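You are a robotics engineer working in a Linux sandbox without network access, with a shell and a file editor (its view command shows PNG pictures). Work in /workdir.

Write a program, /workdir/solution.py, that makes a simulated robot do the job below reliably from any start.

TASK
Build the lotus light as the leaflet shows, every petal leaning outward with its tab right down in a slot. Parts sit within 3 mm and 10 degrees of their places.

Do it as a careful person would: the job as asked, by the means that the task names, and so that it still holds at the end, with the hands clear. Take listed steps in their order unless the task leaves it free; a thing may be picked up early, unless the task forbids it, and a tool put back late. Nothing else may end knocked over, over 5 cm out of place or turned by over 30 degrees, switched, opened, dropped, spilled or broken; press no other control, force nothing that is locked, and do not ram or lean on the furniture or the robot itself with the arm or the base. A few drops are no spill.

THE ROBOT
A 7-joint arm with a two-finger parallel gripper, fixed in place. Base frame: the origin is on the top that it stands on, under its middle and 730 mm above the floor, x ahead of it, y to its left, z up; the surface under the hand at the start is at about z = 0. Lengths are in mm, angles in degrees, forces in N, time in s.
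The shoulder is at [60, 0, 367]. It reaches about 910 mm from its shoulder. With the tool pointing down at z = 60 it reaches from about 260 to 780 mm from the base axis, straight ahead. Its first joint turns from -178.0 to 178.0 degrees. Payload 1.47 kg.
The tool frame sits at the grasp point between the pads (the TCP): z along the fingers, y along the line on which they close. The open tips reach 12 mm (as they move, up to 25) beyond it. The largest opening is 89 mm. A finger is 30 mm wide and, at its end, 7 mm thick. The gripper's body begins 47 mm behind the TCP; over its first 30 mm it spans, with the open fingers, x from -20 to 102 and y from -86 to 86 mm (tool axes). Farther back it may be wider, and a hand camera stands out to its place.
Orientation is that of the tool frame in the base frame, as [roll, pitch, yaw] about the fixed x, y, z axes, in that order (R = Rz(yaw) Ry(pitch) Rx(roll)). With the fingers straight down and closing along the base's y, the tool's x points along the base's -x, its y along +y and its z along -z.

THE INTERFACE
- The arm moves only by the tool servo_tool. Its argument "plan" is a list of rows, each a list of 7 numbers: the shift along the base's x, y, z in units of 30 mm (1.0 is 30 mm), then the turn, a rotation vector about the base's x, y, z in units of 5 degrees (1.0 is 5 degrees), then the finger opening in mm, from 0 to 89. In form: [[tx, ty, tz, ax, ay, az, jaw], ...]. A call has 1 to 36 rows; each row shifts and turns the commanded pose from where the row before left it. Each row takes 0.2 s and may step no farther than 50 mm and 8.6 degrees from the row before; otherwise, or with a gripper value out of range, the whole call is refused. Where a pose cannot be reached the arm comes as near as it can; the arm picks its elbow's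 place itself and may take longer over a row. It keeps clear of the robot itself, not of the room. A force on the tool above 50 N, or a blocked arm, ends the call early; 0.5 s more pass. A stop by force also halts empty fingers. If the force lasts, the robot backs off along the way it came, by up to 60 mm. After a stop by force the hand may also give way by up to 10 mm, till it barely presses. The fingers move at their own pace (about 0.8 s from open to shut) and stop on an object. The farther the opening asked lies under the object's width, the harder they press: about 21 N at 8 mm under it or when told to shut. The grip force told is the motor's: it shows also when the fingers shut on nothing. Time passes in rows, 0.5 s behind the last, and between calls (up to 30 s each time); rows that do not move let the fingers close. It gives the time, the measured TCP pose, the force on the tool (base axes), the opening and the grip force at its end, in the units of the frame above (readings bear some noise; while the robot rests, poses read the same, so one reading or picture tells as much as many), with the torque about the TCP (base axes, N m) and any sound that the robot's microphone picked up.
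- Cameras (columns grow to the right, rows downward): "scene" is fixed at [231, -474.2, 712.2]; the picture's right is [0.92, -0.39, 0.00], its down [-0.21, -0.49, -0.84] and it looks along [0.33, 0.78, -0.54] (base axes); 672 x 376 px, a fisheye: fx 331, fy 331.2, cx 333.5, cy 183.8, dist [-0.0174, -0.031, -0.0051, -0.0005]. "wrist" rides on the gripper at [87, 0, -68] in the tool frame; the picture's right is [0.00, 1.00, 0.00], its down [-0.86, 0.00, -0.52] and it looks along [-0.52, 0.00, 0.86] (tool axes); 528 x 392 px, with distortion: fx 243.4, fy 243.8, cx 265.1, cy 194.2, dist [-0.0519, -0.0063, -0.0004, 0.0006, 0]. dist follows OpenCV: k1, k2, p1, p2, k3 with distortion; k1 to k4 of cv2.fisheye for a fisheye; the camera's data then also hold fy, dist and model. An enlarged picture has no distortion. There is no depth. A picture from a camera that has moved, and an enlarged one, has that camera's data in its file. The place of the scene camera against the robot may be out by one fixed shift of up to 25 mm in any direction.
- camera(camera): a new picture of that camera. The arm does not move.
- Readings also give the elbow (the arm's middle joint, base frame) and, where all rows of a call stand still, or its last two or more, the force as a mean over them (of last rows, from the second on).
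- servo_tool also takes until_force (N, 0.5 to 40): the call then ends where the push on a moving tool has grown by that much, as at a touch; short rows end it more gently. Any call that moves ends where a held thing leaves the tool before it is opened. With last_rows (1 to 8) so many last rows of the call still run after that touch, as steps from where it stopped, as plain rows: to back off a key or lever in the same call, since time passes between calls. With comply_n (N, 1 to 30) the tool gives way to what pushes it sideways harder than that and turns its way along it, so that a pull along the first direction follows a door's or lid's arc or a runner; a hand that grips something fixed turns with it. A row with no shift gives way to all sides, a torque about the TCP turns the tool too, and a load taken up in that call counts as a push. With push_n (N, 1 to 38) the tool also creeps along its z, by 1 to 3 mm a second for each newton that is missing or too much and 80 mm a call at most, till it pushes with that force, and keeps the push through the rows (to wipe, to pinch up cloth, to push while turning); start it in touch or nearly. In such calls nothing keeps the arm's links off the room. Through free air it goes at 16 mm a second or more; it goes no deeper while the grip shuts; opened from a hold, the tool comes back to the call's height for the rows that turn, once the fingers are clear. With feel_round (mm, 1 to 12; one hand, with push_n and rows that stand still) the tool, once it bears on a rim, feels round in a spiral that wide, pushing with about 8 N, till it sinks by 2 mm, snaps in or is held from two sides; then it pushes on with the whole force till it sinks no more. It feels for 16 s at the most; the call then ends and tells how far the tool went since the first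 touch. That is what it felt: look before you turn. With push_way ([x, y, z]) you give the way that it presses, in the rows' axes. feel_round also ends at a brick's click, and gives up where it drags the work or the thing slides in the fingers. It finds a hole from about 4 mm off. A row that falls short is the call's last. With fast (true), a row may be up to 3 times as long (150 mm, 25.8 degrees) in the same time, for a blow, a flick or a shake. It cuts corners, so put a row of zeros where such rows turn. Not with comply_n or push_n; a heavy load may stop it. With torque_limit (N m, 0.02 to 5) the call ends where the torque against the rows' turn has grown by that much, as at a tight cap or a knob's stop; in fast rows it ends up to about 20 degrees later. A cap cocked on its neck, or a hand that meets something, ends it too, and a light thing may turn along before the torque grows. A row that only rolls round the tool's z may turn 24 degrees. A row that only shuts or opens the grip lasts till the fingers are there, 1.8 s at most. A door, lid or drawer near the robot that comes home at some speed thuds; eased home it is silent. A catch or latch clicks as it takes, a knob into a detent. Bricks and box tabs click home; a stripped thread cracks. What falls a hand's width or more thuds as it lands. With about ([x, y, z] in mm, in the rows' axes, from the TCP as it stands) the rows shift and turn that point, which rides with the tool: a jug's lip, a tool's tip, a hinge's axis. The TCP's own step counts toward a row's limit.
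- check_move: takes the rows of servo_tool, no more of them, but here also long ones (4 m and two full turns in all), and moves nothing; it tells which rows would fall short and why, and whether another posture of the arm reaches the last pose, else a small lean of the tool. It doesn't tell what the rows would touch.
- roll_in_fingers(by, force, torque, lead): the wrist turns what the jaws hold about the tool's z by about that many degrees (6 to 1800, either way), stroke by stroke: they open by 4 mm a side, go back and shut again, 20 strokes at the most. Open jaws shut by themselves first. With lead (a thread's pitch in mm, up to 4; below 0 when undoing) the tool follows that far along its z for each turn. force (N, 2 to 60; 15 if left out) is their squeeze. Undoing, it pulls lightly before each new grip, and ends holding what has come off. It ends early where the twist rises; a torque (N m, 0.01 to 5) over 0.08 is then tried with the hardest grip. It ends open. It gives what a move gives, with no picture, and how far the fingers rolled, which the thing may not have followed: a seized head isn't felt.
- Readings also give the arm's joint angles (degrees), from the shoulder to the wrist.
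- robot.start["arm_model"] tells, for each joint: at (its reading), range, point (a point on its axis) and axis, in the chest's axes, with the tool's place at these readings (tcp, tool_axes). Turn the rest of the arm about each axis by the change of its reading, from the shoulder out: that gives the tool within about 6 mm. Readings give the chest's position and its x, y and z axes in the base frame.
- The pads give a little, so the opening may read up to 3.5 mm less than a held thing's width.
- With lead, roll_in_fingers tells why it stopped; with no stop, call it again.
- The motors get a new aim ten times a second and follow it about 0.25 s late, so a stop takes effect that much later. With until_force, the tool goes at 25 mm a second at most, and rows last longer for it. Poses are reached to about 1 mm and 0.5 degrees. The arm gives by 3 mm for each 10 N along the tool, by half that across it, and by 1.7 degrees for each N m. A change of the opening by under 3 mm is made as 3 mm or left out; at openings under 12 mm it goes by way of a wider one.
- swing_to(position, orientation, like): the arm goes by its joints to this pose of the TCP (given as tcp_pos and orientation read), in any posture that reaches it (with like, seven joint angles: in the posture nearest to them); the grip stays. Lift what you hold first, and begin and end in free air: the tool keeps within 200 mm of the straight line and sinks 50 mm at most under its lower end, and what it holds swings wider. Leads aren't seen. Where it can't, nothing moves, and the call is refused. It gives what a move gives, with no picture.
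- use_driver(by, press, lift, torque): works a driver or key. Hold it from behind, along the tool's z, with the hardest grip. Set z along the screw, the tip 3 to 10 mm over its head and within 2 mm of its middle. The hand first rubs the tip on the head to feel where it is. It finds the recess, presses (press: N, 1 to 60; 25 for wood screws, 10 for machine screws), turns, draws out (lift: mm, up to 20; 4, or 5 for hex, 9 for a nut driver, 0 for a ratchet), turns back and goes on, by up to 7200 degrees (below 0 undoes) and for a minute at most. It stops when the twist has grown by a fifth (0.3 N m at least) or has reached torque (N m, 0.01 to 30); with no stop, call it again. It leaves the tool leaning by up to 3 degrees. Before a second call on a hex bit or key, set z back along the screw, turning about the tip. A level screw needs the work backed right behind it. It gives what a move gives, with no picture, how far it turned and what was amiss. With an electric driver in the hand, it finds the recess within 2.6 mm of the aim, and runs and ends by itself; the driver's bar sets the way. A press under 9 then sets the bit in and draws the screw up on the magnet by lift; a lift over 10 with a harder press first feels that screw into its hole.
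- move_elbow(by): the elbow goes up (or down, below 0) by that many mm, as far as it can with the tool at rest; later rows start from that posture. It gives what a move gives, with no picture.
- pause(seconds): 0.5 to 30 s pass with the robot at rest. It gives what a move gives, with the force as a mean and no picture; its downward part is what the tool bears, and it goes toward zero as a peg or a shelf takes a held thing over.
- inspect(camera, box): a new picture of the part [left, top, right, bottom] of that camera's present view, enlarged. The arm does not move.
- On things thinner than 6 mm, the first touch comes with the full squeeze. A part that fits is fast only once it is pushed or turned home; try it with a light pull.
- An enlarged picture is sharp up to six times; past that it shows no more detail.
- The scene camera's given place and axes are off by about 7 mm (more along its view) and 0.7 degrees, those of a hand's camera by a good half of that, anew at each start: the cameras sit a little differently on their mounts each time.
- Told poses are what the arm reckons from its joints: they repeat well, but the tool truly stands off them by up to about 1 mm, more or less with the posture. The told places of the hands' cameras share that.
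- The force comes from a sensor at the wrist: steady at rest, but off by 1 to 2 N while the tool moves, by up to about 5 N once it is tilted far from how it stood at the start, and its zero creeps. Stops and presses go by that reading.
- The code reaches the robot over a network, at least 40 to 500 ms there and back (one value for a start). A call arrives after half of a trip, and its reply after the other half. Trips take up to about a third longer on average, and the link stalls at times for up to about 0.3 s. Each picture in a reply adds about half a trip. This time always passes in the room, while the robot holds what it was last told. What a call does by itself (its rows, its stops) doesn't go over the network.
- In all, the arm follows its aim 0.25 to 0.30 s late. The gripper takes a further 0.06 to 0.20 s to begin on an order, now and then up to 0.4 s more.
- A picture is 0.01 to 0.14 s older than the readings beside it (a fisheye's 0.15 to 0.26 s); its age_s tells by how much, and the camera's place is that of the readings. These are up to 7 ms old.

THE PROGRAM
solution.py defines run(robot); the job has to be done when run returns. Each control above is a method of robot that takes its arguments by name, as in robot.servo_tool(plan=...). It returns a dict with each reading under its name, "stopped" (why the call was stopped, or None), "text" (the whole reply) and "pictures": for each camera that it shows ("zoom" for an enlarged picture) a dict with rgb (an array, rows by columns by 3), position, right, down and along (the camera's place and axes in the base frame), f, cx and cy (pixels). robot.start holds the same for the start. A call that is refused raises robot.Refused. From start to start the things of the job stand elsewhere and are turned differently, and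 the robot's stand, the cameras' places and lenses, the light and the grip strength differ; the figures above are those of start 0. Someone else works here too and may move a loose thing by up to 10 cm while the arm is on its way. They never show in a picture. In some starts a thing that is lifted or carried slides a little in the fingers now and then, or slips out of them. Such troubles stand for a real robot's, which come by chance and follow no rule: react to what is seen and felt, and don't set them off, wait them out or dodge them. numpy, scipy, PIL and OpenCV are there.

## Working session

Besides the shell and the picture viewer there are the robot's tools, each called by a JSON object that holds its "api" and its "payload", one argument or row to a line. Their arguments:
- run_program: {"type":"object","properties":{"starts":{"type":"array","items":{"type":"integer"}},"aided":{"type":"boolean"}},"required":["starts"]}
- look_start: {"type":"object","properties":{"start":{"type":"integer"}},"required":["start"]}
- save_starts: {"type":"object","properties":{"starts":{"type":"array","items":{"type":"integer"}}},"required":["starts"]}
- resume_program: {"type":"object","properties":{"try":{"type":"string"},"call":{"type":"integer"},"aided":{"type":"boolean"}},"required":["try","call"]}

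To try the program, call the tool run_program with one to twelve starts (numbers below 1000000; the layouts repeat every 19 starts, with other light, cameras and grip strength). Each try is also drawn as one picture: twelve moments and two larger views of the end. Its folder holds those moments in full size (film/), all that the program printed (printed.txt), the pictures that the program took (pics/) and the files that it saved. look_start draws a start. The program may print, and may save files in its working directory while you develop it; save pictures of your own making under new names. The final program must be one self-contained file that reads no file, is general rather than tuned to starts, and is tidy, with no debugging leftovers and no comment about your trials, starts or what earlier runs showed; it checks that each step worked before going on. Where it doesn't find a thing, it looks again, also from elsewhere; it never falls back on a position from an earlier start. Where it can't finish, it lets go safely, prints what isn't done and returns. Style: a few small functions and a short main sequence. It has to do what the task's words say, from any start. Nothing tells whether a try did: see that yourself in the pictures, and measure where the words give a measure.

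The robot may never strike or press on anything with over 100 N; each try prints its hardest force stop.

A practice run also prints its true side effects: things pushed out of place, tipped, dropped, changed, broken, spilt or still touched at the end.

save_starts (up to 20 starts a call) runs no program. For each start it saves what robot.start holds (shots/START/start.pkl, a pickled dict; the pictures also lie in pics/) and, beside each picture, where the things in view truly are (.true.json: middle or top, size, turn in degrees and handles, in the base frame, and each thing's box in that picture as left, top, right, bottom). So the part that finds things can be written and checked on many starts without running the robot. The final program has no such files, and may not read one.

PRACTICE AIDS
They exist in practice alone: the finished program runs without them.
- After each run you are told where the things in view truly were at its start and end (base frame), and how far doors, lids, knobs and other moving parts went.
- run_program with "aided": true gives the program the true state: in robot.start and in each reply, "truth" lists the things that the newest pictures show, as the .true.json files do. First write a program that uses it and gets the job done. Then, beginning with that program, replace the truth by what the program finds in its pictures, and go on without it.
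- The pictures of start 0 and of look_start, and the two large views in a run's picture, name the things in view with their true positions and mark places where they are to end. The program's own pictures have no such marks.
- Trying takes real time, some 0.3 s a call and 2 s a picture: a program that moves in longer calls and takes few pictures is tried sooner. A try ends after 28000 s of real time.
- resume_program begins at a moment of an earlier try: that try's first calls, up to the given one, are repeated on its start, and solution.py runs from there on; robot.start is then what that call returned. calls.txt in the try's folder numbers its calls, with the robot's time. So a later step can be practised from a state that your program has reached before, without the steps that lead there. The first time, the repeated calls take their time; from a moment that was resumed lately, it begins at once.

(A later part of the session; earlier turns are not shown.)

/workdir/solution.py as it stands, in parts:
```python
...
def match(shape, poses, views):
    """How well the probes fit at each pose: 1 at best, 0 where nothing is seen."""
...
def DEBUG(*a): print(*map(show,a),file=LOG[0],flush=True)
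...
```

```bash
cd /workdir; cat src/d_arm.py src/e_job.py
```

```text
# ---------------------------------------------------------------- the arm and the room

DOWN = turn('y', 180)
HOVER = 190  # from this height on, the hand and its load clear all parts


class Trouble(Exception):
    """A step could not be done."""


def fingertip(width):
    """How far the fingertips reach beyond the TCP."""
    return np.sqrt(55 ** 2 - (width / 2 - 8.9) ** 2) - 30


def finger_boxes(width):
    """Opposite corners of boxes round the fingers, in the tool frame."""
    tip, y = fingertip(width), width / 2
    one = np.array([[[-15.5, y, tip - 41], [15.5, y + 7, tip]], [[-8, y, tip - 41], [8, y + 13, tip - 9.5]],
                    [[-14, y, tip - 62], [14, y + 24, tip - 28]]])
    other = one * [1, -1, 1]
    return np.r_[one, np.sort(other, axis=1)]


def hand_boxes(width):
    """The fingers, the gripper's body and the camera."""
    y = width / 2 + 45
    return np.r_[finger_boxes(width), [[[-26, -y, -95], [26, y, -44]], [[-42, -60, -170], [42, 60, -70]],
                                       [[-61, -20, -130], [-28, 20, -80]], [[30, -30, -112], [117, 30, -62]]]]


def hand_points(width):
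    """Points on the hand's surface, closest together at the fingertips."""
    counts = [(9, 3, 7), (5, 3, 5), (3, 2, 2)] * 2 + [(3, 5, 3)] * 4
    return np.concatenate([grid(*map(np.linspace, low, high, count))
                           for (low, high), count in zip(hand_boxes(width), counts)])


def solid(T, low, high, is_round=False):
    """An obstacle: a box between two corners of a frame, or the upright cylinder in that box."""
    low, high = np.array(low, float), np.array(high, float)
    return inv(T @ pose((low + high) / 2)), (high - low) / 2, is_round


def hand_solids(width):
    return [solid(shift(), *box) for box in hand_boxes(width)]


def distance(points, solids):
    """Distance of each point from the nearest of some boxes and upright cylinders."""
    nearest = np.full(points.shape[:-1], np.inf)
    for inverse, half, is_round in solids:
        local = np.abs(placed(inverse, points))
        if is_round:
            local[..., 0], local[..., 1] = norm(local[..., :2], axis=-1), 0
        nearest = np.minimum(nearest, (local - half).max(-1))
    return nearest


def clearance(poses, points, solids):
    """For poses close to each other: how far the points placed by each keep from the solids (12 at most)."""
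    near = points[distance(placed(poses.mean(0), points), solids) < 24]
    return distance(placed(poses, near), solids).min(-1, initial=12)


TABLE = solid(shift(), (-2e3, -2e3, -500), (2e3, 2e3, 0))
AIR_OVER_PARTS = solid(shift(), (-2e3, -2e3, 0), (2e3, 2e3, 95))
MOUNT = [solid(shift(), (-170, -137, 0), (140, 218, 104)),
         solid(shift(-110, 175), (-50, -50, 0), (50, 50, 2e3), is_round=True)]
TRUNK = [solid(shift(60), (-75, -75, 0), (75, 75, 300), is_round=True),
         solid(shift(60), (-110, -110, 280), (110, 110, 450), is_round=True)]


def furniture(board, leaflet):
    """The board with its racks, the walls and, last, the leaflet."""
    racks = [((x - half, y - 11, 0), (x + half, y + 11, 22)) for x, y, half in RACKS]
    walls = [((340, -2e3, 0), (900, 2e3, 2e3)), ((-2e3, -900, 0), (2e3, -575, 2e3))]
    sheet = [((130, -216, -260), (335, 216, 25)), ((-5, -216, -260), (335, 216, 5))]
    return ([solid(board, *box) for box in [((-161, -401, -50), (161, 401, 6))] + racks + walls]
            + [solid(leaflet @ SLOPE, *box) for box in sheet])


class Arm:
    """Moves the arm and reckons its postures. Stretched upright, its joints turn about z and y by turns."""

    def __init__(self, robot):
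        self.robot, self.reading, model = robot, robot.start, robot.start['arm_model']
        chest, self.limits = np.array(robot.start['chest position']), np.array(model['range']).T
        self.axes, self.points = unit(np.array(model['axis'])), np.array(model['point']) + chest
        self.tool = pose(model['tcp'] + chest, Rotation.from_matrix(np.array(model['tool_axes']).T).as_matrix())
        self.tool, self.points = (rows[0] for rows in self.forward(-np.array([model['at']])))
        self.axes = np.eye(3)[[2, 1, 2, 1, 2, 1, 2]]
        self.aim, self.opening, self.slip = self.pose, min(89, self.width), None

    @property
    def pose(self):
        rotation = Rotation.from_euler('xyz', self.reading['orientation'], degrees=True)
        return pose(self.reading['tcp_pos'], rotation.as_matrix())

    @property
    def width(self):
        return self.reading['width']

    @property
    def joints(self):
        return np.array(self.reading['joint angles'])

    def forward(self, joints):
        """Tool poses and joint places for rows of joint angles."""
        turns = twist(np.concatenate([np.zeros(joints.shape + (3,)), joints[..., None] * self.axes], -1))
        links = pose(self.points) @ turns @ pose(-self.points)
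        for i in range(1, 7):
            links[:, i] = links[:, i - 1] @ links[:, i]
        return links[:, 6] @ self.tool, placed(links, self.points[:, None])[:, :, 0]

    def inverse(self, target):
        """Joint angles for a tool pose, two rows for each step of the last joint, and which rows are real."""
        def frame(a, b):
            b = unit(b - dot(a, b) * a)
            return np.stack([a, b, np.cross(a, b)], -1)

        roll, sign = grid(np.arange(-171, 172, 3), (1, -1)).T
        shoulder, elbow, wrist, flange = self.points[[0, 3, 4, 6]]
        moved = target @ inv(self.tool) @ pose(flange) @ turn('z', -roll) @ pose(-flange)
        upper, fore, reach = elbow - shoulder, wrist - elbow, placed(moved, [wrist])[:, 0] - shoulder
        fold = (norm(reach, axis=1) ** 2 - upper @ upper - fore @ fore) / (2 * norm(upper) * norm(fore))
        bend = np.degrees(np.arccos(fold.clip(-1, 1)) + np.arctan2(*upper[::2]) - np.arctan2(*fore[::2]))
        bent = turn('y', bend)[:, :3, :3]
        before, after = frame(unit(upper + bent @ fore), bent[..., 2]), frame(unit(reach), moved[:, :3, 1])
        square = (-dot(bent[..., 2], before[..., 0]) * dot(moved[:, :3, 1], after[..., 0])
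                  / (dot(bent[..., 2], before[..., 1]) * dot(moved[:, :3, 1], after[..., 1]) + 1e-9))[:, 0]
        swivel = turn('x', sign * np.degrees(np.arccos(square.clip(-1, 1))))[:, :3, :3]
        R = after @ swivel @ inv(before)
        W, way = inv(R @ bent) @ moved[:, :3, :3], np.where(R[:, 2, 0] > 0, -1, 1)
        q = np.degrees([np.arctan2(way * R[:, 1, 2], way * R[:, 0, 2]), way * np.arccos(R[:, 2, 2].clip(-1, 1)),
                        np.arctan2(way * R[:, 2, 1], -way * R[:, 2, 0]),
                        np.arctan2(-W[:, 0, 1], W[:, 1, 1]), np.arctan2(-W[:, 2, 0], W[:, 2, 2])])
        return np.c_[q[:3].T, bend, q[3:].T, roll], (np.abs(fold) < 0.98) & (np.abs(square) < 1)

    def link_gap(self, joints, solids):
        """Least distance of the arm's links from the solids and of its wrist from its own trunk."""
        T, places = self.forward(joints)
        chain = np.concatenate([places[:, [2, 3, 4, 6]], placed(T, [[0, 0, -170]])], 1)
        spheres = np.concatenate([chain[:, :-1] + t * np.diff(chain, axis=1) for t in (0, 0.33, 0.67)], 1)
        return np.minimum(distance(spheres, solids).min(1) - 60, distance(chain[:, 2:], TRUNK).min(1) - 40)

    def postures(self, path, solids, spare=3, near=(), pull=0.1):
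        """Postures for the last pose of a short path, from which all of it can be followed; easy ones first.

        spare: so many degrees are left in each joint, and so many millimetres round each link.
        near, pull: postures to keep close to, and how much that matters.
        """
        cost, before = 0, None
        for target in path:
            joints, real = self.inverse(target)
            room = np.c_[joints - self.limits[0], self.limits[1] - joints, np.zeros(len(joints))]
            real &= (room[:, :-1] > spare).all(1) & np.isfinite(cost)
            if before is not None:
                real &= np.abs(joints - before)[:, 3:].max(1) < 35
            if not real.any():
                return []
            room[real, -1] = self.link_gap(joints[real], solids)
            _, lift, swivel, _, twirl, wrist, _ = np.abs(joints).T
            strain = (swivel * (0.2 + lift / 60) + 0.3 * np.minimum(twirl, 70) + 4 * np.maximum(0, 25 - wrist)
                      + 0.2 * (np.maximum(0, 25 - room) ** 2).sum(1))
            cost, before = np.where(real & (room[:, -1] > spare), np.maximum(cost, strain), np.inf), joints
        if len(near):
            cost += pull * np.min([apart(joints, other) for other in near], axis=0)
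        chosen = []
        for q in joints[cost.argsort()[:np.isfinite(cost).sum()]]:
            if all(np.abs(q - other)[4:].max() > 35 for other in chosen):
                chosen.append(q)
        return chosen

    def rows(self, poses):
        """The rows of a plan that leads the tool from pose to pose."""
        return np.c_[np.diff(poses[:, :3, 3], axis=0) / 30, rotation_vector(poses[1:] @ inv(poses[:-1])) / 5,
                     np.full(len(poses) - 1, self.opening)].tolist()

    def note(self, reading, target):
        """Keeps the outcome of a move, and the place where a held thing seemed to slip."""
        self.reading = reading
        self.aim = self.pose if reading['stopped'] else target.copy()
        if self.slipped:
            self.slip = self.pose[:3, 3]

    @property
    def slipped(self):
        return 'left the tool' in (self.reading['stopped'] or '')

    def move(self, target, opening=None, step=45, **guard):
        """Goes straight to the target; tells whether it got there."""
        self.opening = self.opening if opening is None else float(opening)
        for _ in range(3):
            count = max(norm((target - self.aim)[:3, 3]) / step, norm(rotation_vector(target @ inv(self.aim))) / 8)
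            plan = self.rows(straight(self.aim, target, min(int(count) + 1, 36)))
            self.note(self.robot.servo_tool(plan=plan, **guard), target)
            self.aim[:3, 3] += 0.4 * (self.pose - self.aim)[:3, 3]
            if not self.slipped:
                break
        return norm((self.pose - target)[:3, 3]) < 2.5

    def grip(self, opening):
        self.move(self.aim, opening)

    def settle(self):
        """Waits till the fingers have come to rest; a springy part makes them hunt for a while."""
        widths = [self.width]
        while len(widths) < 3 or np.ptp(widths[-3:]) > 0.6 and len(widths) < 12:
            self.reading = self.robot.pause(seconds=0.5)
            widths.append(self.width)

    def load(self):
        """The downward force on the tool at rest."""
        self.reading = self.robot.pause(seconds=0.7)
        return -self.reading['mean force'][2]

    def can_reach(self, *targets):
        """Whether the arm, from its present posture, can go straight to each of the targets in turn."""
        rows = [self.rows(straight(*ends, 12)) for ends in zip((self.aim, *targets), targets)]
        return 'fall short' not in self.robot.check_move(plan=sum(rows, []))['text']

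    def swing(self, joints):
        """Goes by the joints to a posture; tells whether the robot took the order."""
        target = self.forward(joints[None])[0][0]
        angles = Rotation.from_matrix(target[:3, :3]).as_euler('xyz', degrees=True)
        try:
            self.note(self.robot.swing_to(position=target[:3, 3].tolist(), orientation=angles.tolist(),
                                          like=joints.tolist()), target)
        except self.robot.Refused:
            return False
        if norm((self.pose - target)[:3, 3]) > 20 and not self.slipped:
            raise Trouble('the arm was stopped on its way')
        return not self.slipped

    def glide(self, start, goal):
        """Goes evenly in all joints from posture to posture, by swings short enough to keep to that path."""
        way = np.abs(goal - start).max()
        if way > 90 or not self.swing(goal):
            if way < 10:
                raise Trouble('the arm did not get to its next place')
            self.glide(start, (start + goal) / 2)
            self.glide((start + goal) / 2, goal)

    def travel(self, goal, solids, load):
        """Goes to a posture by the shortest of some routes that keeps clear of the solids."""
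        def drawn_in(joints, shoulder):
            wrist = self.forward(joints[None])[1][0, 4] - self.points[0]
            return np.r_[bearing(wrist), shoulder, 0, 135, joints[4:]]

        def gap(stops):
            joints = np.concatenate([np.linspace(a, b, 25) for a, b in zip(stops, stops[1:])])
            tool = placed(self.forward(joints)[0], points)
            return min(self.link_gap(joints, solids).min(), distance(tool, solids + TRUNK).min())

        start, points = self.joints, np.r_[hand_points(self.width)[::3], load]
        routes = [[start, goal]]
        for shoulder in (-10, -30, -50):
            first, last = drawn_in(start, shoulder), drawn_in(goal, shoulder)
            routes += [[start, *stops, goal] for stops in ([(first + last) / 2], [first], [last], [first, last])]
        routes.sort(key=lambda stops: np.abs(np.diff(stops, axis=0)).max(1).sum() + 20 * len(stops))
        at_ends = min(gap([start, start]), gap([goal, goal]))
        for margin in (min(25, at_ends - 2), min(5, at_ends - 5)):
            for stops in routes:
                if gap(stops) > margin:
                    for leg in zip(stops, stops[1:]):
                        self.glide(*leg)
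                    return
        raise Trouble('the arm found no way to its next place')


def apart(joints, others):
    """How far two postures differ; the hand's own roll hardly counts."""
    return np.abs(joints - others) @ [1, 1, 1, 1, 1, 1, 0.2]


def hovering(T):
    return raised(T, max(HOVER - T[2, 3], 0))


def lean(hand):
    """How far the fingers are from pointing straight down."""
    return np.degrees(np.arccos(np.clip(-hand[2, 2], -1, 1)))

# ---------------------------------------------------------------- looking

class Bench:
    """What is known of the workplace, and the looks that keep it up to date.

    loose, seated: parts with their poses, and parts with their seats in the base's frame.
    held, hold: the part in the fingers with its pose in the tool frame, and where it is gripped.
    focus: the place of the present work. searched, disturbed: places just looked at, and yet to be.
    tried: grasps and places used since a part last went in; setbacks: mishaps since then.
    fumbles: mishaps since the held part was picked.
    """

    def __init__(self, robot):
        self.arm = Arm(robot)
        self.eye = Eye(robot.start['pictures']['wrist'], robot.start['tcp_pos'])
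        self.fixed, self.loose, self.seated = [TABLE] + MOUNT, [], []
        self.board = self.leaflet = self.base = self.held = self.hold = self.last_fit = self.focus = None
        self.searched, self.disturbed, self.tried, self.setbacks, self.fumbles = [], [], [], 0, 0

    def solids(self):
        """The base and the furniture, as obstacles."""
< truncated lines 307-378 >
        half = eye.size / 2 * np.clip(2 * eye.f * radius / norm(local) / eye.size[1], 1 / 6, 1)
        middle = np.clip(local[:2] / local[2] * eye.f + eye.middle, half, eye.size - half)
        reply = self.arm.robot.inspect(camera='wrist', box=np.r_[middle - half, middle + half].tolist())
        return View(reply['pictures']['zoom'], hand, self.arm.width, eye)

    @cached_property
    def camera_in_hand(self):
        start = self.arm.robot.start
        rotation = Rotation.from_euler('xyz', start['orientation'], degrees=True).as_matrix()
        picture = start['pictures']['wrist']
        return inv(pose(start['tcp_pos'], rotation)) @ pose(picture['position'], camera_axes(picture))

    def look(self, point, radius, away, headings, count, tilts=(15, 0, 30, -15)):
        """Pictures of a point from the first few headings that the arm can take."""
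        views, taken = [], []
        ray = self.camera_in_hand[:3, 3] + away * np.array([-0.26, 0, 0.966])
        for heading, tilt in product(headings, tilts):
            if len(views) == count or any(abs((heading - other + 180) % 360 - 180) < 40 for other in taken):
                continue
            hand = pose(point) @ turn('z', heading) @ turn('y', -tilt) @ DOWN @ pose(-ray)
            is_clear = self.gap(hand[None], 60)[0] > 10
            if is_clear and (postures := self.arm.postures([hand], self.solids(), 8, [self.arm.joints])):
                with suppress(Trouble):
                    self.travel(postures[0])
                    views.append(self.photo(point, radius))
                    taken.append(heading)
        return views

    def glance(self, heading):
        """A wide picture of the table, with the arm folded high and turned to a heading."""
        self.travel(np.array([heading, -29, 0, 127, 0, 72, 0], float))
        return self.photo(placed(self.arm.pose @ self.camera_in_hand, [0, 0, 400])[0], 400)

    def find_workplace(self):
        """Finds the base, the board and the leaflet, and learns the camera's errors."""
        self.arm.grip(20)
        for headings in ((-55, 0, 55), (85, 55, 28, 0, -28, -55, -85), (-70, -40, -15, 15, 40, 70)):
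            views = [self.glance(heading) for heading in headings]
            self.eye.grey = board_hue(views)
            self.base = find_base(views)
            if self.base is not None:
                self.map_room(views)
                if self.calibrate():
                    return self.map_room(views)
        raise Trouble('the lotus base was not found')

    def map_room(self, views):
        """Finds the board round the base, and the leaflet behind the board."""
        x, y = self.base[:2, 3]
        seeds = [shift(x, y) @ turn('z', yaw) @ shift(35) for yaw in range(-90, 90, 6)]
        board = search(BOARD, seeds, views, (25, 25, 0, 0, 0, 3), rounds=14)[0]
        self.board = board @ turn('z', 180 * (board[:2, 0] @ board[:2, 3] < 0))
        seeds = [self.board @ shift(175, y) for y in range(-150, 151, 25)]
        leaflet = search(LEAFLET, seeds, views, (10, 12, 0, 0, 0, 1.5))[0]
        self.leaflet = refine(LEAFLET, leaflet, views, (5, 5, 0, 0, 0, 1), reaches=(8, 5, 3, 2))[0]
        self.track_board(views, (10, 10, 0, 0, 0, 2))

    def track_board(self, views, doubt=(2, 2, 0, 0, 0, 0.3)):
        """Corrects the board's pose, and the obstacles with it."""
        self.board = refine(BOARD, self.board, views, doubt, reaches=(10, 6, 4, 2))[0]
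        self.fixed = [TABLE] + MOUNT + furniture(self.board, self.leaflet)

    def calibrate(self):
        """Finds the camera's true mount and the base's pose from looks round the base; tells whether they agree."""
        def misfit(x):
            self.eye.mount, self.base = mount @ twist(x[:6]), base @ shift(*x[6:9]) @ turn('z', x[9])
            errors = [view.project(placed(self.base, marks)) - seen for (view, _), seen in zip(fits, pixels)]
            return np.r_[np.ravel(errors) / 2, x[:6] / [5, 5, 5, 1, 1, 1], x[8] / 0.1]

        fits = self.look_round_base()
        if len(fits) < 3:
            return False
        marks, mount, base = BASE.edges[0][::7], self.eye.mount, fits[0][1]
        base = shift(*base[:2, 3], 26) @ turn('z', rotation_vector(base)[2])
        pixels = [view.project(placed(T, marks)) for view, T in fits]
        solution = least_squares(misfit, np.zeros(10), x_scale=[1, 1, 1, .2, .2, .2, 1, 1, 1, 1]).x
        DEBUG('calibration', len(fits), misfit(solution).std())
        if misfit(solution).std() > 2:
            self.eye.mount = mount
            return False
        return True

    def look_round_base(self):
        """Views of the base from all sides, each with the pose that the base has in it."""
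        centre, fits = self.base[:3, 3], []
        headings = bearing(centre) + np.array([-140, -65, 65, 140, 180, 100, -100, 20, -20])
        views = self.look(centre, 80, 250, headings, 4, tilts=(12, 0, -12))
        views += self.look(centre, 80, 250, headings[::-1], 2, tilts=(-14, 28))
        for view in views:
            seeds = [fits[0][1]] if fits else self.base @ turn('z', range(0, 72, 6))
            T = search(BASE, seeds, [view], (4, 4, 2, 0, 0, 2))[0]
            T, quality = refine(BASE, T, [view], (5, 5, 5, 1, 1, 3))
            if quality > 0.5:
                fits.append((view, T))
        return fits

    def survey(self, spot):
        """Looks at the table round a spot and notes what lies there; after setbacks, from other sides."""
        spot, facing = np.r_[spot[:2], 25], rotation_vector(self.board)[2] - 90 + 67 * max(0, self.setbacks - 1)
        views = self.look(spot, 185, 400, facing + np.array([-55, 0, 55, -95, 95, -135, 135, 180]), 3)
        self.loose = [(part, T) for part, T in self.loose if norm(T[:2, 3] - spot[:2]) > 170]
        self.searched.append(spot)
        if len(views) < 2:
            return
        self.track_board(views)
        at_base = norm(spot - self.base[:3, 3]) < 60
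        if at_base:
            self.review(views)
        cloud = spot + grid(range(-230, 231, 7), range(-230, 231, 7), range(-16, 45, 15))
        cloud = cloud[(distance(cloud, self.solids()) > 0) & (placed(inv(self.board), cloud)[:, 1] < 590)]
        for part in (PINK, WHITE, LIGHT)[:2 if any(kind is LIGHT for kind, _ in self.seated) else 3]:
            known = self.things() + [(LEAFLET, self.leaflet)]
            self.loose += [(part, T) for T in detect(part, views, cloud, known, self.solids()[:-1])]
        DEBUG('survey', spot, [[p.name, inv(self.board) @ T] for p, T in self.loose])
        if not at_base and any(part.soft and T[2, 2] > 0.9 and norm((T - self.base)[:2, 3]) < 170
                               for part, T in self.loose):  # a petal stands there: has the flower been moved?
            self.survey(self.base[:3, 3])

    def review(self, views):
        """Finds the base anew, and which of its seats are properly filled."""
        if not self.track_base(views):
            flower, around = Flower(self.seated), grid(range(-120, 121, 15), range(-120, 121, 15), [0])
            seeds = np.concatenate([pose(around) @ self.base @ turn('z', yaw) for yaw in range(-36, 36, 9)])
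            seeds = search(flower, seeds[np.argsort(-match(flower, seeds, views))[:8]], views, (6, 6, 0, 0, 0, 4), 3)
            T, quality = best(refine(flower, T, views, (5, 5, 0.5, 0, 0, 4)) for T in seeds)
            DEBUG('  found base', inv(self.base) @ T, quality)
            if quality < 0.4:
                raise Trouble('the lotus base was lost from view')
            self.base = T
        seats = [(LIGHT, SEATS[LIGHT][0])] + [(part, seat) for part in (PINK, WHITE) for seat in SEATS[part]]
        self.seated = [(part, seat) for part, seat in seats if match(part, self.base @ seat, views) > 0.2]
        for view in views:  # each view is brought in line with the flower as a whole
            T, quality = refine(Flower(self.seated), self.base, [view], (2, 2, 2, 0.3, 0.3, 1), self.loose)
            if quality > 0.5:
                view.told = self.base @ inv(T) @ view.told
        self.seated = [(part, seat) for part, seat in self.seated if self.sits(part, seat, views)]

    def track_base(self, views):
        """Corrects the base's pose by its own edges, else by those of its parts; tells whether it was seen."""
        held = [(self.held[0], self.arm.pose @ self.held[1])] if self.held else []
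        flower = Flower(self.seated)
        for wide, doubt, enough in ((False, 1.5, 0.55), (True, 3, 0.65)):
            starts = search(flower, 6 * [self.base], views, (5, 5, 0, 0, 0, 4), keep=2) if wide else [self.base]
            for shape, others in ((BASE, self.things()), (flower, self.loose)):
                T, quality = best(refine(shape, start, views, (doubt, doubt, 0.4, 0.1, 0.1, doubt / 1.5), others + held)
                                  for start in starts)
                DEBUG('  base', inv(self.base) @ T, quality)
                if quality > enough:
                    self.base = T
                    return True
        return False

    def sits(self, part, seat, views):
        """Whether the pictures show a part right down in its seat."""
        home = self.base @ seat @ part.settled
        others = [(BASE, self.base)] + [(kind, T) for kind, T in self.things() if norm((T - home)[:3, 3]) > 5]
        fits = [refine(part, raised(home, height), views, (0.7, 0.7, 2, 2, 3, 2), others) for height in (0, 5)]
        T, quality = best(fits)
        off = inv(home) @ T
        DEBUG('  sits', part.name, off, quality)
        return quality > 0.45 and norm(off[:3, 3]) < 2.2 and norm(rotation_vector(off)) < 7

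    def measure_held(self, view=None):
        """Corrects where the held part is in the hand, without a view by a close look; tells whether it was seen.

        A petal narrows to the fingers' opening, so its width in the picture tells how far away it is.
        The light in the hand's shadow varies, so a fit is judged against the one before.
        """
        (part, before), hand, width = self.held, self.arm.pose, self.arm.width
        squeeze = min(1, (width + part.give + slant(before) / 75) / part.width) if part.soft else 1
        others = [(BASE, self.base)] + self.things()

        def fit(start, doubt=(5, 1, 5, 4, 8, 4, 0.003), reaches=REACHES):
            T, quality = refine(part, start, [view], doubt, others, squeeze, reaches)
            x, y, z = placed(inv(hand) @ T, part.centre)[0]
            return T, quality * (abs(x) < 22 and abs(y) < 3.5 and z < fingertip(width) + 3)

        if view:
            fits = [fit(hand @ before, (0.7, 0.7, 0.7, 2, 4, 2, 0.015), REACHES[first:]) for first in (0, 3)]
            if best(fits)[1] < 0.7:
                fits.append(fit(fit(hand @ before)[0]))
        else:
            view, self.last_fit = self.photo(placed(hand @ before, (0, 0, 10))[0], 42), 0.65
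            seeds = [hand @ before @ pivot(part, angle) for angle in range(-48, 49, 8)]
            fits = map(fit, [*seeds, *search(part, seeds, [view], (5, 0.3, 5, 3, 6, 3), keep=5)])
            fits = [fit(fit(T)[0]) for T, _ in sorted(fits, key=lambda pair: -pair[1])[:3]]
        T, quality = best(fits)
        DEBUG('  held', inv(hand @ before) @ T, quality, self.arm.width, self.arm.reading['finger_force'])
        if quality < part.clearness * np.clip(self.last_fit, 0.5, 0.8):
            return False
        self.held, self.last_fit = (part, inv(hand) @ T), quality
        return True


def surfaces(things):
    """Points all over some parts; never none, as the origin is among them."""
    return np.concatenate([np.zeros((1, 3))] + [placed(T, part.cloud) for part, T in things])


def slant(in_hand):
    """By what angle a part's foot is turned from the fingers' direction toward the camera."""
    return np.degrees(np.arctan2(-in_hand[0, 2], -in_hand[2, 2]))


def pivot(part, angle):
    """A turn of a part about the line between the points where it is held."""
    return pose(part.centre) @ turn('y', angle) @ pose(-part.centre)


def board_hue(views):
    """The hue of the dark board, which is the darkest of the table round the robot."""
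    table = grid(range(150, 650, 10), range(-600, 600, 10), [6])
    table = table[(norm(table, axis=1) < 650) & (distance(table, MOUNT) > 70)]
    samples = np.concatenate([sample(np.dstack([view.chroma, view.contrast[..., 0], view.clear]), view.project(table))
                              for view in views])
    samples = samples[samples[:, 3] > 0.99]
    return np.median(samples[samples[:, 2] < np.percentile(samples[:, 2], 25), :2], axis=0)


def find_base(views):
    """The rough pose of the base, or None."""
    places = pose(grid(range(100, 750, 15), range(-650, 650, 15), [26]))
    T = search(BASE, places[np.argsort(-match(BASE, places, views))[:5]], views, (8, 8, 0, 0, 0, 20))[0]
    return T if max(match(BASE, T, [view]) for view in views) > 0.5 else None


def detect(part, views, cloud, known, solids):
    """Poses of the parts of one kind that stand out at these candidate points."""
    def blot(shape, T):
        for view in views:
            outline = cv2.convexHull(np.int32(view.project(placed(T, shape.cloud)).clip(-9999, 9999)))
            cv2.fillConvexPoly(view.colours[part.colour], outline, 0.5)

    def buried(T):
        """How deep the part would be in the solids; the tab of an upright one may be in a slot."""
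        body = part.cloud[(part.cloud[:, 2] > -0.1) | (T[2, 2] < 0.9)]
        return -distance(placed(T, body), solids).min()

    def fit(start):
        T, quality = refine(part, start, views, (5, 5, 5, 10, 10, 10), others)
        is_new = all(norm(placed(T, part.centre) - placed(U, kind.centre)) > 12 for kind, U in others)
        return T, quality * (is_new and -40 < buried(T) < 5 + part.sunk - part.tab)

    for shape, T in known:
        blot(shape, T)
    found = []
    for _ in range(14):
        heat = np.array([sample(cv2.blur(v.colours[part.colour], (9, 9)), v.project(cloud), 0.5) for v in views])
        heat = heat.mean(0) + heat.min(0)
        if heat.max() < 1.25:
            break
        peak = cloud[heat.argmax()]
        cloud = cloud[norm(cloud - peak, axis=1) > 20]
        seeds = [pose(peak) @ attitude @ pose(-part.centre) for attitude in part.attitudes]
        others = known + [(part, T) for T in found]
        seeds = search(part, seeds, views, (7, 7, 7, 10, 10, 10), keep=3, rounds=11)
        if match(part, seeds[0], views) < 0.25:
            continue
        fits = [fit(T) for T in seeds]
        for change in 2 * part.lookalikes:
            fits.append(fit(best(fits)[0] @ pose(part.centre) @ change @ pose(-part.centre)))
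        T, quality = best(fits)
        DEBUG('detect', part.name, peak, T, [q for _, q in fits], match(part, T, views), buried(T))
        if quality > 0.5 and match(part, T, views) > 0.25:
            found.append(raised(T, buried(T) if 0 < buried(T) < 5 else 0))
            blot(part, T)
    return found
```

```bash
cd /workdir; cat src/f_plan.py src/g_steps.py
```

```text
# ---------------------------------------------------------------- choosing a grasp

PAD_SPOTS = grid((-12, -8.5, -5, 0, 6), (3, 4.5, 6, 9))

# A way to take a part: how the hand stands to the hold, its exact pose on the part, and postures to set it down in.
Plan = namedtuple('Plan', 'thing hold stance grasp onward')


def alike(T, U):
    return norm((T - U)[:3, 3]) < 8 and norm(rotation_vector(inv(T) @ U)) < 13


def plans(bench, thing, goals, options, slack):
    """Grasps not yet tried that leave the hand room where a part lies and at one of the goals, with their merits.

    options: (cost, hold, turn of the hand about the hold) to choose from.
    slack: by so much the fingers may cut into their usual margin where the part lies.
    """
    def worth(gap):
        return np.where(gap > 0.6, 0.35 * np.log(gap.clip(0.6, 4)), -np.inf)

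    (part, T), (side, depth), ranked = thing, PAD_SPOTS.T, []
    firmness = np.log(depth) + 0.5 * np.log(np.minimum(15.5 - np.abs(side), 9))
    for cost, hold, attitude in options:
        hand = hold.frame @ attitude @ DOWN
        within_lean = [goal for goal in goals if lean(goal @ hand) < 76]
        if within_lean and lean(T @ hand) < 63 and not any(alike(T @ hand, other) for other in bench.tried):
            tilting = (lean(T @ hand) / 50) ** 2 + (max(0, min(lean(goal @ hand) for goal in goals) - 35) / 40) ** 2
            ranked.append((cost + hold.cost + tilting, hold, hand, within_lean))
    for cost, hold, hand, within_lean in sorted(ranked, key=lambda option: option[0]):
        grasps = hand @ pose(np.c_[-side, 0 * side, depth - fingertip(hold.width)])
        fits = clearance(inv(grasps), part.cloud, hand_solids(hold.width + 1.5)) > -slack
        merit = np.where(fits, firmness - cost, -np.inf)
        if fits.any():
            merit += worth(bench.gap(T @ grasps, hold.opening, thing) + slack)
            merit[bench.gap(T @ grasps, hold.opening) + slack < 0.6] = -np.inf
        if np.isinf(merit.max()) or not bench.postures(T @ grasps[merit.argmax()], 7):
            continue
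        for goal in within_lean:
            total = merit + worth(bench.gap(goal @ grasps, 0.9 * hold.width, thing))
            grasp = grasps[total.argmax()]
            onward = np.isfinite(total.max()) and bench.postures(goal @ grasp, 10)[:2]
            taking = onward and bench.postures(T @ grasp, 5, onward, 0.4)
            if taking:
                yield Plan(thing, hold, hand, grasp, onward), total.max() - apart(taking[0], onward).min() / 600
                break


def plans_to_seat(bench, thing, slack=0):
    """Grasps that let the camera watch the part go into its seat."""
    part = thing[0]
    options = [(((angle + 5) / 32) ** 2, part.holds[0], spin @ turn('y', -angle))
               for spin, angle in product(part.spins, part.leans)]
    return plans(bench, thing, bench.free_seats(*thing), options, slack)


def plans_in_order(bench, thing, slack):
    """Plans that seat the part at once; then those that lay it down handier, by any grasp."""
    part = thing[0]
    yield plans_to_seat(bench, thing, slack)
    options = [(0, hold, spin @ turn('y', angle) @ turn('z', flip))
               for hold, spin, angle, flip in product(part.holds, part.spins, range(0, 360, 10), (0, 180))]
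    for goals in resting_poses(bench, *thing):
        yield plans(bench, thing, goals, options, slack)


def resting_poses(bench, part, T):
    """Groups of poses just above free places on the board: the part comes to lie handy, or else as it is now."""
    def above(place, attitude):
        goal = place @ attitude @ pose(-part.centre)
        return raised(goal, 9 - placed(goal, part.cloud)[:, 2].min())

    def free(spot):
        taken = [placed(U, kind.centre)[0] for kind, U in bench.things() if U is not T]
        return (all(norm(other - spot) > 85 for other in taken) and norm(spot - bench.base[:3, 3]) > 170
                and distance(spot + ring(50, 10), bench.solids()).min() > 0)

    def drawback(spot):
        tried = any(norm(U[:2, 3] - spot[:2]) < 45 for U in [T @ pose(part.centre), *bench.tried])
        return abs(norm(spot) - 430) + 0.3 * norm(spot - T[:3, 3]) + 100 * tried

    def handy(place):
        return any(plans_to_seat(bench, (part, raised(above(place, turn('y', part.rests[0][0])), -3))))

    spots = placed(bench.board, grid(range(-110, 111, 55), (-275, -220, -165, -110, 110, 165, 195, 250, 305), [0]))
    spots = sorted(filter(free, spots), key=drawback)
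    places = [pose(spot) @ turn('z', bearing(spot) + yaw) for spot in spots[:5] for yaw in (90, -90, 135, -135)]
    places = list(islice(filter(handy, places), 4)) or places[:8]
    as_it_is = turn('z', -np.degrees(np.arctan2(-T[0, 1], T[1, 1]))) @ pose(rotation=T[:3, :3])
    return [[above(place, attitude) for attitude in group for place in places]
            for group in [turn('y', tilts) for tilts in part.rests] + [[as_it_is]]]


def choose(bench, part):
    """The plan for the next part of this kind; first those that lie on the base, then upright ones."""
    def on_base(thing):
        return norm(placed(inv(bench.base) @ thing[1], thing[0].cloud)[:, :2], axis=1).min() < 75

    things = [thing for thing in bench.loose if thing[0] is part]
    things.sort(key=lambda thing: round(-3 * thing[1][2, 2]))
    for group in (filter(on_base, things), filterfalse(on_base, things)):
        for slack, thing in product((0, 0.8, 1.6)[bench.setbacks % 2:], group):
            bench.focus = thing[1][:3, 3]
            for found in plans_in_order(bench, thing, slack):
                if found := list(islice(found, 6)):
                    return best(found)[0]
    return None


def pushes(bench, thing):
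    """Paths along which the shut fingers can sweep a lying part toward the open, the most open first."""
    def room(points):
        return np.minimum(distance(points, bench.solids()), others.query(points)[0] - 1.5)

    def is_clear(way):
        return T[2, 2] < 0.97 and room(cloud + np.linspace(way / 4, way, 10)[:, None]).min() > -3

    (part, T), others = thing, KDTree(surfaces(bench.things(thing)))
    cloud, middle = placed(T, part.cloud[::4]), placed(T, part.centre / 2)[0]
    ways = sorted(np.r_[ring(60, 0, 12), ring(30, 0, 12)], key=lambda way: -room(middle + way + ring(50, 50)).mean())
    for way, height, tilt, side in product(filter(is_clear, ways), (2.5, 7, 14), (0, 25, 45), (90, -90)):
        lane = shift(*middle[:2], cloud[:, 2].min() + height) @ turn('z', bearing(way))
        along, across, up = placed(inv(lane), cloud).T
        rear = along[(np.abs(across) < 16) & (up > 0)].min(initial=0)
        hand = turn('z', side) @ turn('y', tilt) @ DOWN @ shift(15 * (tilt > 0), 0, -fingertip(0))
        path = lane @ pose(np.linspace((rear - 14, 0, 0), (rear - 7 + norm(way), 0, 0), 5)) @ hand
        if (not any(alike(path[0], other) for other in bench.tried) and bench.gap(path[:1], 0) > 0.6
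                and all(bench.gap(stop[None], 0, thing) > 0.6 for stop in path[1:])
                and bench.postures(path[0], 5) and bench.postures(path[-1], 5)):
            yield path


# ---------------------------------------------------------------- the steps of the job

def find(bench, part):
    """Looks for all loose parts of a kind, first where the kit keeps them, then all over the table."""
    kept = {LIGHT: (60, -60), PINK: (-5, 310), WHITE: (-5, -280)}[part]
    elsewhere = sorted(product((-180, 40), (-440, -220, 220, 440)), key=lambda spot: norm(np.subtract(spot, kept)))
    for x, y in [kept, inv(bench.board)[:2] @ bench.base[:, 3], *elsewhere, (-180, 0), (140, 0)]:
        spot = placed(bench.board, (x, y, 25))[0]
        known = sum(kind is part for kind, _ in bench.things())
        if known < part.count and all(norm(spot - other) > 60 for other in bench.searched):
            bench.survey(spot)
    if not any(kind is part for kind, _ in bench.loose):
        raise Trouble(f'no {part.name} was found')


def close_on(arm, part, hold):
    """Takes hold. A petal's blade is to be held lightly bent, which narrows its tab; if it springs flat, anew."""
    for attempt, squeeze in enumerate((10, 8, 8)):
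        if attempt:
            arm.grip(hold.width + 4)
        arm.grip(max(hold.width - squeeze, 0))
        arm.settle()
        DEBUG('  closed', arm.width, arm.reading['finger_force'], arm.reading['force'])
        if not part.soft or hold is not part.holds[0] or arm.reading['finger_force'] < 12:
            return


def check_held(bench):
    """A springy part makes the fingers hunt, so a slack grip is felt more than once."""
    arm, part = bench.arm, bench.held[0]
    DEBUG('  grip', bench.arm.opening, bench.arm.width, bench.arm.reading['finger_force'])
    for _ in range(3):
        if arm.reading['finger_force'] > 0.8:
            return
        arm.settle()
    bench.focus = arm.pose[:3, 3] if arm.slip is None else arm.slip
    release(bench)
    raise Trouble(f'the {part.name} has left the fingers')


def look_at_held(bench):
    """Checks the grip and finds the part in the fingers; tells whether the camera can watch it go into a seat."""
    check_held(bench)
    return bench.hold is bench.held[0].holds[0] and bench.measure_held() and in_sight(*bench.held)


def in_sight(part, in_hand):
    """Whether the camera sees the foot of a part that is held so."""
    return (in_hand[1, 1] > 0.9 or not part.soft) and part.leans[0] - 12 < slant(in_hand) < part.leans[-1] + 6


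def draw_out(bench, unloaded):
    """Lifts the gripped part a little. A tab that sticks in its slot would take its holder along."""
    arm, part, start = bench.arm, bench.held[0], bench.arm.aim
    arm.move(raised(start, 18), step=3)
    if arm.load() - unloaded > 1.2:
        arm.move(start, step=2)
        release(bench)
        raise Trouble(f'the {part.name} did not come free')


def pick(bench, plan):
    """Takes a part from above, after two looks to see that it still lies there."""
    arm, (part, T), grasp = bench.arm, plan.thing, plan.grasp
    bench.tried.append(T @ plan.stance)
    if not bench.approach(T @ grasp, plan.onward):
        raise Trouble(f'the {part.name} is out of reach')
    others = bench.things(plan.thing) + [(BASE, bench.base)]
    for height in (HOVER - (T @ grasp)[2, 3], 45):
        arm.move(raised(T @ grasp, height), plan.hold.opening)
        T, quality = refine(part, T, [bench.photo(placed(T, (8, 0, 20))[0], 52)], (1, 1, 0.7, 1, 1, 1), others)
        DEBUG('  seen', inv(plan.thing[1]) @ T, quality)
        if quality < 0.45:
            raise Trouble(f'the {part.name} is no longer where it was')
    unloaded = arm.load()
    if not arm.move(T @ grasp, until_force=3):
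        raise Trouble(f'the fingers met something on the way to the {part.name}')
    bench.loose = [other for other in bench.loose if other is not plan.thing]
    close_on(arm, part, plan.hold)
    in_hand = inv(arm.pose) @ T
    in_hand[1, 3] -= (in_hand @ plan.hold.frame)[1, 3]  # the jaws centre what they grip
    bench.held, bench.hold, bench.fumbles, arm.slip = (part, in_hand), plan.hold, 0, None
    draw_out(bench, unloaded)
    arm.move(bench.lifted(arm.aim, arm.aim[:3, 3]), step=20)


def push_clear(bench, part):
    """Pushes a part that cannot be gripped where it lies to a more open place."""
    arm = bench.arm
    for path in (path for thing in bench.loose if thing[0] is part for path in pushes(bench, thing)):
        bench.tried.append(path[0])
        if bench.approach(path[0], [arm.joints]):
            DEBUG('PUSH', inv(bench.board) @ path[0], inv(bench.board) @ path[-1])
            arm.move(raised(path[0], 40), 0)
            if arm.move(path[0], until_force=3):
                arm.move(path[-1], step=5, until_force=8)
            bench.focus = arm.pose[:3, 3]
            arm.move(raised(arm.aim, 40), step=12)
            raise Trouble(f'the {part.name} had to be pushed into the open')
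    bench.tried = []
    raise Trouble(f'no way was found to take hold of a {part.name}')


def has_room(bench, goal, wider=0, slack=0.5):
    """Whether the hand has room to hold its part at the goal, and to open there by so much more."""
    hand, width = goal @ inv(bench.held[1]), 0.83 * bench.hold.width
    return lean(hand) < 80 and all(bench.gap(hand[None], width + more)[0] > -slack for more in {0, wider})


def carry(bench, goals, wider=0):
    """Brings the held part above the first goal that the hand has room at, and gives that goal.

    The arm keeps near its posture, unless something has gone wrong with this part in that posture.
    """
    near = [] if bench.fumbles else [bench.arm.joints]
    for goal in goals:
        hand = goal @ inv(bench.held[1])
        if has_room(bench, goal, wider) and (near and bench.skim(hand) or bench.approach(hand, near)):
            return goal
    return None


def release(bench, wider=-2):
    arm = bench.arm
    arm.grip(bench.hold.opening + wider)
    bench.held = None
    arm.move(raised(arm.aim, 40), step=12)


def foot_offset(bench, seat):
    """Looks at the held part and its seat; gives where the part's foot is from the seat's mouth."""
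    part = bench.held[0]
    check_held(bench)
    mouth = seat @ shift(z=part.sunk - part.tab)
    view = bench.photo(placed(bench.base @ mouth, (4, 0, 14))[0], 44)
    if not bench.measure_held(view):
        raise Trouble(f'the {part.name} could not be made out in the fingers')
    bench.track_base([view])
    foot = bench.arm.pose @ bench.held[1] @ shift(z=-part.tab)
    DEBUG('  foot', inv(bench.base @ mouth) @ foot, bench.arm.reading['force'])
    return (inv(bench.base @ seat) @ foot)[:3, 3] - (0, 0, part.sunk - part.tab)


def lower(bench, seat, height, step, force=4):
    """Gently brings the held part in line with its seat, with its foot so high above the seat's mouth."""
    arm, (part, in_hand), goal, width = bench.arm, bench.held, bench.base @ seat, bench.arm.width
    if not (has_room(bench, raised(goal, 1), slack=1.3) and (height < 0 or in_sight(part, in_hand))):
        raise Trouble(f'the {part.name} has slid in the fingers')
    if not arm.move(raised(goal, part.sunk + height) @ inv(in_hand), step=step, until_force=force) and height > 0:
        raise Trouble(f'the {part.name} could not be brought over its seat')
    if abs(arm.width - width) > 1:
        arm.settle()


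def enter(bench, seat):
    """Lines the held part up over its seat by eye, dips it in and pushes it home; tells whether it got there."""
    sunk = bench.held[0].sunk
    for _ in range(3):
        lower(bench, seat, 2.5, 5)
        offset = foot_offset(bench, seat)
        if norm(offset[:2]) < 0.9:
            break
    if norm(offset[:2]) > 2:
        raise Trouble(f'the {bench.held[0].name} could not be lined up with its seat')
    for depth, step, force in ((4, 1.5, 3), (sunk + 1.5, 3, 3), (sunk + 1.5, 2, 6)):
        lower(bench, seat, -depth, step, force)
        offset = foot_offset(bench, seat)
        if offset[2] > -1.2 or norm(offset[:2]) > 3.5:
            return False
        if offset[2] < 1.5 - sunk:
            return True
    return offset[2] < 3 - sunk


def insert(bench, seat):
    """Puts the held part right down into the seat below it, lets go and checks it."""
    arm, part = bench.arm, bench.held[0]
    if not bench.track_base([bench.photo(bench.base[:3, 3], 85)]):
        bench.survey(bench.base[:3, 3])
        raise Trouble('the base was not where it had been')
    lower(bench, seat, 12, 5)
    unloaded = arm.load()
    for outward in (-0.2, -0.9, 0.5, -1.6, 1.2):
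        foot_offset(bench, seat)
        if enter(bench, seat @ shift(outward)):
            break
        draw_out(bench, unloaded)
    else:
        raise Trouble(f'the {part.name} did not go into its seat')
    DEBUG('  home', inv(bench.base @ seat) @ arm.pose @ bench.held[1], arm.reading['force'], arm.width, arm.reading['finger_force'])
    release(bench)
    views = [bench.photo(placed(bench.base @ seat, (4, 0, 22))[0], 55)]
    bench.seated.append((part, seat))
    bench.track_base(views)
    if not bench.sits(part, seat, views):
        bench.seated.pop()
        raise Trouble(f'the {part.name} does not sit right')


def lay_down(bench):
    """Lays the held part on a free place of the board."""
    arm, (part, in_hand) = bench.arm, bench.held
    groups = resting_poses(bench, part, arm.pose @ in_hand)
    goal = carry(bench, [raised(goal, height) for goals in groups for height in (0, 6, 15) for goal in goals], 25)
    if goal is None:
        raise Trouble(f'no place was found to lay the {part.name} down')
    check_held(bench)
    DEBUG('lay', inv(bench.board) @ goal, lean(goal @ inv(in_hand)))
    bench.tried.append(goal)
    arm.move(goal @ inv(in_hand), until_force=3)
    if (arm.pose @ in_hand - goal)[2, 3] > 20:
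        raise Trouble(f'the hand met something as it laid the {part.name} down')
    release(bench, 12)
    bench.disturbed.append(goal[:3, 3])


def place(bench):
    """Seats the held part if the camera can watch it go in; else lays it down for a better grasp."""
    arm, part = bench.arm, bench.held[0]
    watched = look_at_held(bench) and bench.fumbles < 3
    goal = carry(bench, bench.free_seats(part, arm.pose @ bench.held[1]) if watched else [])
    DEBUG('place', part.name, bench.held[1], watched, goal is not None)
    if goal is None:
        bench.setbacks, bench.searched = bench.setbacks + 1, []
        lay_down(bench)
    else:
        bench.focus = bench.base[:3, 3]
        look_at_held(bench)
        insert(bench, inv(bench.base) @ goal)
        bench.setbacks, bench.tried = 0, []


def recover(bench):
    """After a mishap: draws the hand back, and notes the place of the work for a new look."""
    bench.setbacks, bench.fumbles, bench.searched = bench.setbacks + 1, bench.fumbles + 1, []
    near_base = norm((bench.focus - bench.base[:3, 3])[:2]) < 110
    bench.disturbed.append(bench.base[:3, 3] if near_base else bench.focus)
    if bench.held:
        bench.arm.move(bench.lifted(bench.arm.aim, bench.arm.aim[:3, 3]), step=5)


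def missing(bench):
    return [part for part in SEATS for _ in range(part.count - sum(kind is part for kind, _ in bench.seated))]


def take_step(bench):
    """Does what is next: to set the held part down, to look where things may have changed, or to pick a part."""
    if bench.held:
        place(bench)
        if not missing(bench):
            bench.disturbed.append(bench.base[:3, 3])
    elif bench.disturbed:
        spot = bench.disturbed[-1]
        bench.disturbed = [other for other in bench.disturbed if norm((other - spot)[:2]) > 40]
        bench.survey(spot)
    else:
        find(bench, missing(bench)[0])
        plan = choose(bench, missing(bench)[0])
        if plan is None:
            return push_clear(bench, missing(bench)[0])
        DEBUG('PICK', plan.thing[0].name, inv(bench.board) @ plan.thing[1], 'hold', [h is plan.hold for h in plan.thing[0].holds].index(True), inv(plan.grasp) @ plan.hold.frame @ DOWN, 'lean', lean(plan.thing[1] @ plan.grasp), time.process_time())
        pick(bench, plan)


def build(bench):
    """Seats part after part in the leaflet's order, until a last look shows them all in place."""
    bench.focus = bench.base[:3, 3]
    for _ in range(200):
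        if not (missing(bench) or bench.disturbed) or bench.setbacks > 20:
            return
        try:
            take_step(bench)
        except Trouble as trouble:
            print(f'Looking again: {trouble}.')
            recover(bench)


def withdraw(bench):
    """Sets down what is still held, on a free place or else right where it is, and takes the hand clear."""
    arm = bench.arm
    if bench.held:
        with suppress(Trouble):
            lay_down(bench)
    if bench.held:
        arm.move(raised(arm.aim, -arm.aim[2, 3]), until_force=2)
        release(bench)
    arm.move(hovering(arm.aim))


def run(robot):
    bench = Bench(robot)
    try:
        bench.find_workplace()
        build(bench)
    except (Trouble, robot.Refused) as trouble:
        print(f'Stopped: {trouble}.')
    withdraw(bench)
    left = ', '.join(part.name for part in missing(bench))
    print(f'Not in place: {left}.' if left else 'The lotus light is built.')
```

```bash
cd /workdir; cat > dev/final.sh <<'EOF'
#!/bin/sh
cd /workdir
python - <<'PY'
import glob, re
parts = []
for f in sorted(glob.glob('src/*.py')):
    text = ''.join(l for l in open(f) if not re.match(r' *DEBUG\(', l))
    parts.append(text.strip('\n'))
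open('solution.py', 'w').write('\n\n\n'.join(parts) + '\n')
PY
python -m py_compile solution.py && wc solution.py
EOF
sh dev/final.sh; grep -n "DEBUG\|time\.\|pickle\|open(\|truth\|aided" solution.py; awk 'length>120' solution.py; python -m pyflakes solution.py 2>&1 | head; python -m pycodestyle --max-line-length=120 solution.py 2>&1 | head; sed -n 18,100p src/e_job.py
```

```text
 1560  9781 77938 solution.py
python3.13: No module named pyflakes
python3.13: No module named pycodestyle
        self.board = self.leaflet = self.base = self.held = self.hold = self.last_fit = self.focus = None
        self.searched, self.disturbed, self.tried, self.setbacks, self.fumbles = [], [], [], 0, 0

    def solids(self):
        """The base and the furniture, as obstacles."""
        if self.base is None:
            return self.fixed
        return [solid(self.base, (-65, -65, -20), (65, 65, 0), True),
                solid(self.base, (-85, -85, -20), (85, 85, -14), True)] + self.fixed

    def things(self, but=None):
        """Each known part with its pose."""
        return ([thing for thing in self.loose if thing is not but]
                + [(part, self.base @ seat @ part.settled) for part, seat in self.seated])

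    def free_seats(self, part, T):
        """Poses of the empty seats that no other part lies over; those far from the robot first."""
        def is_free(goal):
            taken = any(norm((goal - self.base @ seat)[:3, 3]) < 5 for _, seat in self.seated)
            return not taken and strays.query(placed(raised(goal, np.array([0, 15, 30])), part.cloud))[0].min() > 3

        strays = KDTree(surfaces(thing for thing in self.loose if thing[1] is not T))
        goals = sorted(self.base @ np.array(SEATS[part]), key=lambda goal: norm(rotation_vector(inv(T) @ goal)))
        return sorted(filter(is_free, goals), key=lambda goal: -round(norm(goal[:2, 3])))

    def gap(self, hands, width, but=None):
        """Least room round the hand on its way straight down to each of some nearby poses."""
        points, boxes = hand_points(width), hand_solids(width)
        near = surfaces(thing for thing in self.things(but) if norm((thing[1] - hands[0])[:2, 3]) < 230)
        gap = np.full(len(hands), np.inf)
        for height in (0, 10, 22, 36, 60):
            if gap.max() > -2:
                above = raised(hands, height)
                gap = np.minimum(gap, clearance(above, points, self.solids() + TRUNK))
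                gap = np.minimum(gap, clearance(inv(above), near, boxes))
        return gap

    def postures(self, hand, *terms):
        """Postures above this pose from which the hand can go straight down to it."""
        top = hovering(hand)
        return self.arm.postures([hand, pose((hand + top)[:3, 3] / 2, hand[:3, :3]), top], self.solids(), *terms)

    def travel(self, joints):
        """Rises clear of the parts, then swings to a posture."""
        if self.arm.pose[2, 3] < HOVER - 5:
            self.arm.move(hovering(self.arm.aim))
        load = placed(self.held[1], self.held[0].cloud[::20]) if self.held else np.zeros((0, 3))
        self.arm.travel(joints, self.solids() + [AIR_OVER_PARTS], load)

    def lifted(self, hand, toward):
        """This pose, raised till the hand and its load clear what stands on the way toward a point."""
        way, (part, in_hand) = np.linspace(hand[:2, 3], toward[:2], 12), self.held
        near = [(kind, T) for kind, T in self.things() if norm(way - T[:2, 3], axis=1).min() < 90]
        lowest = placed(hand, np.r_[placed(in_hand, part.cloud), hand_points(self.arm.width)])[:, 2].min()
        return raised(hand, max(0, max(surfaces(near)[:, 2].max(), self.base[2, 3]) + 11 - lowest))

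    def skim(self, hand):
        """Carries the held part low and straight to a place above this pose, if it need hardly be turned."""
        arm = self.arm
        path = [self.lifted(arm.aim, hand[:3, 3]), self.lifted(hand, arm.aim[:3, 3])]
        if norm(rotation_vector(inv(hand) @ arm.aim)) > 25 or not arm.can_reach(*path, hand):
            return False
        return all(arm.move(stop, step=25) for stop in path)

    def approach(self, hand, near):
        """Goes to a place above this pose, in a posture near one of some; tells whether it can go down from there."""
        for joints in self.postures(hand, 3, near, 0.4)[:3]:
            with suppress(Trouble):
                self.travel(joints)
                if self.arm.can_reach(hand):
                    return True
        return False

    def photo(self, point, radius):
        """An enlarged picture of what lies within a radius of a point."""
        eye, hand = self.eye, self.arm.pose
        local = placed(inv(hand @ self.camera_in_hand), point)[0]
        half = eye.size / 2 * np.clip(2 * eye.f * radius / norm(local) / eye.size[1], 1 / 6, 1)
        middle = np.clip(local[:2] / local[2] * eye.f + eye.middle, half, eye.size - half)
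        reply = self.arm.robot.inspect(camera='wrist', box=np.r_[middle - half, middle + half].tolist())
        return View(reply['pictures']['zoom'], hand, self.arm.width, eye)

    @cached_property
```

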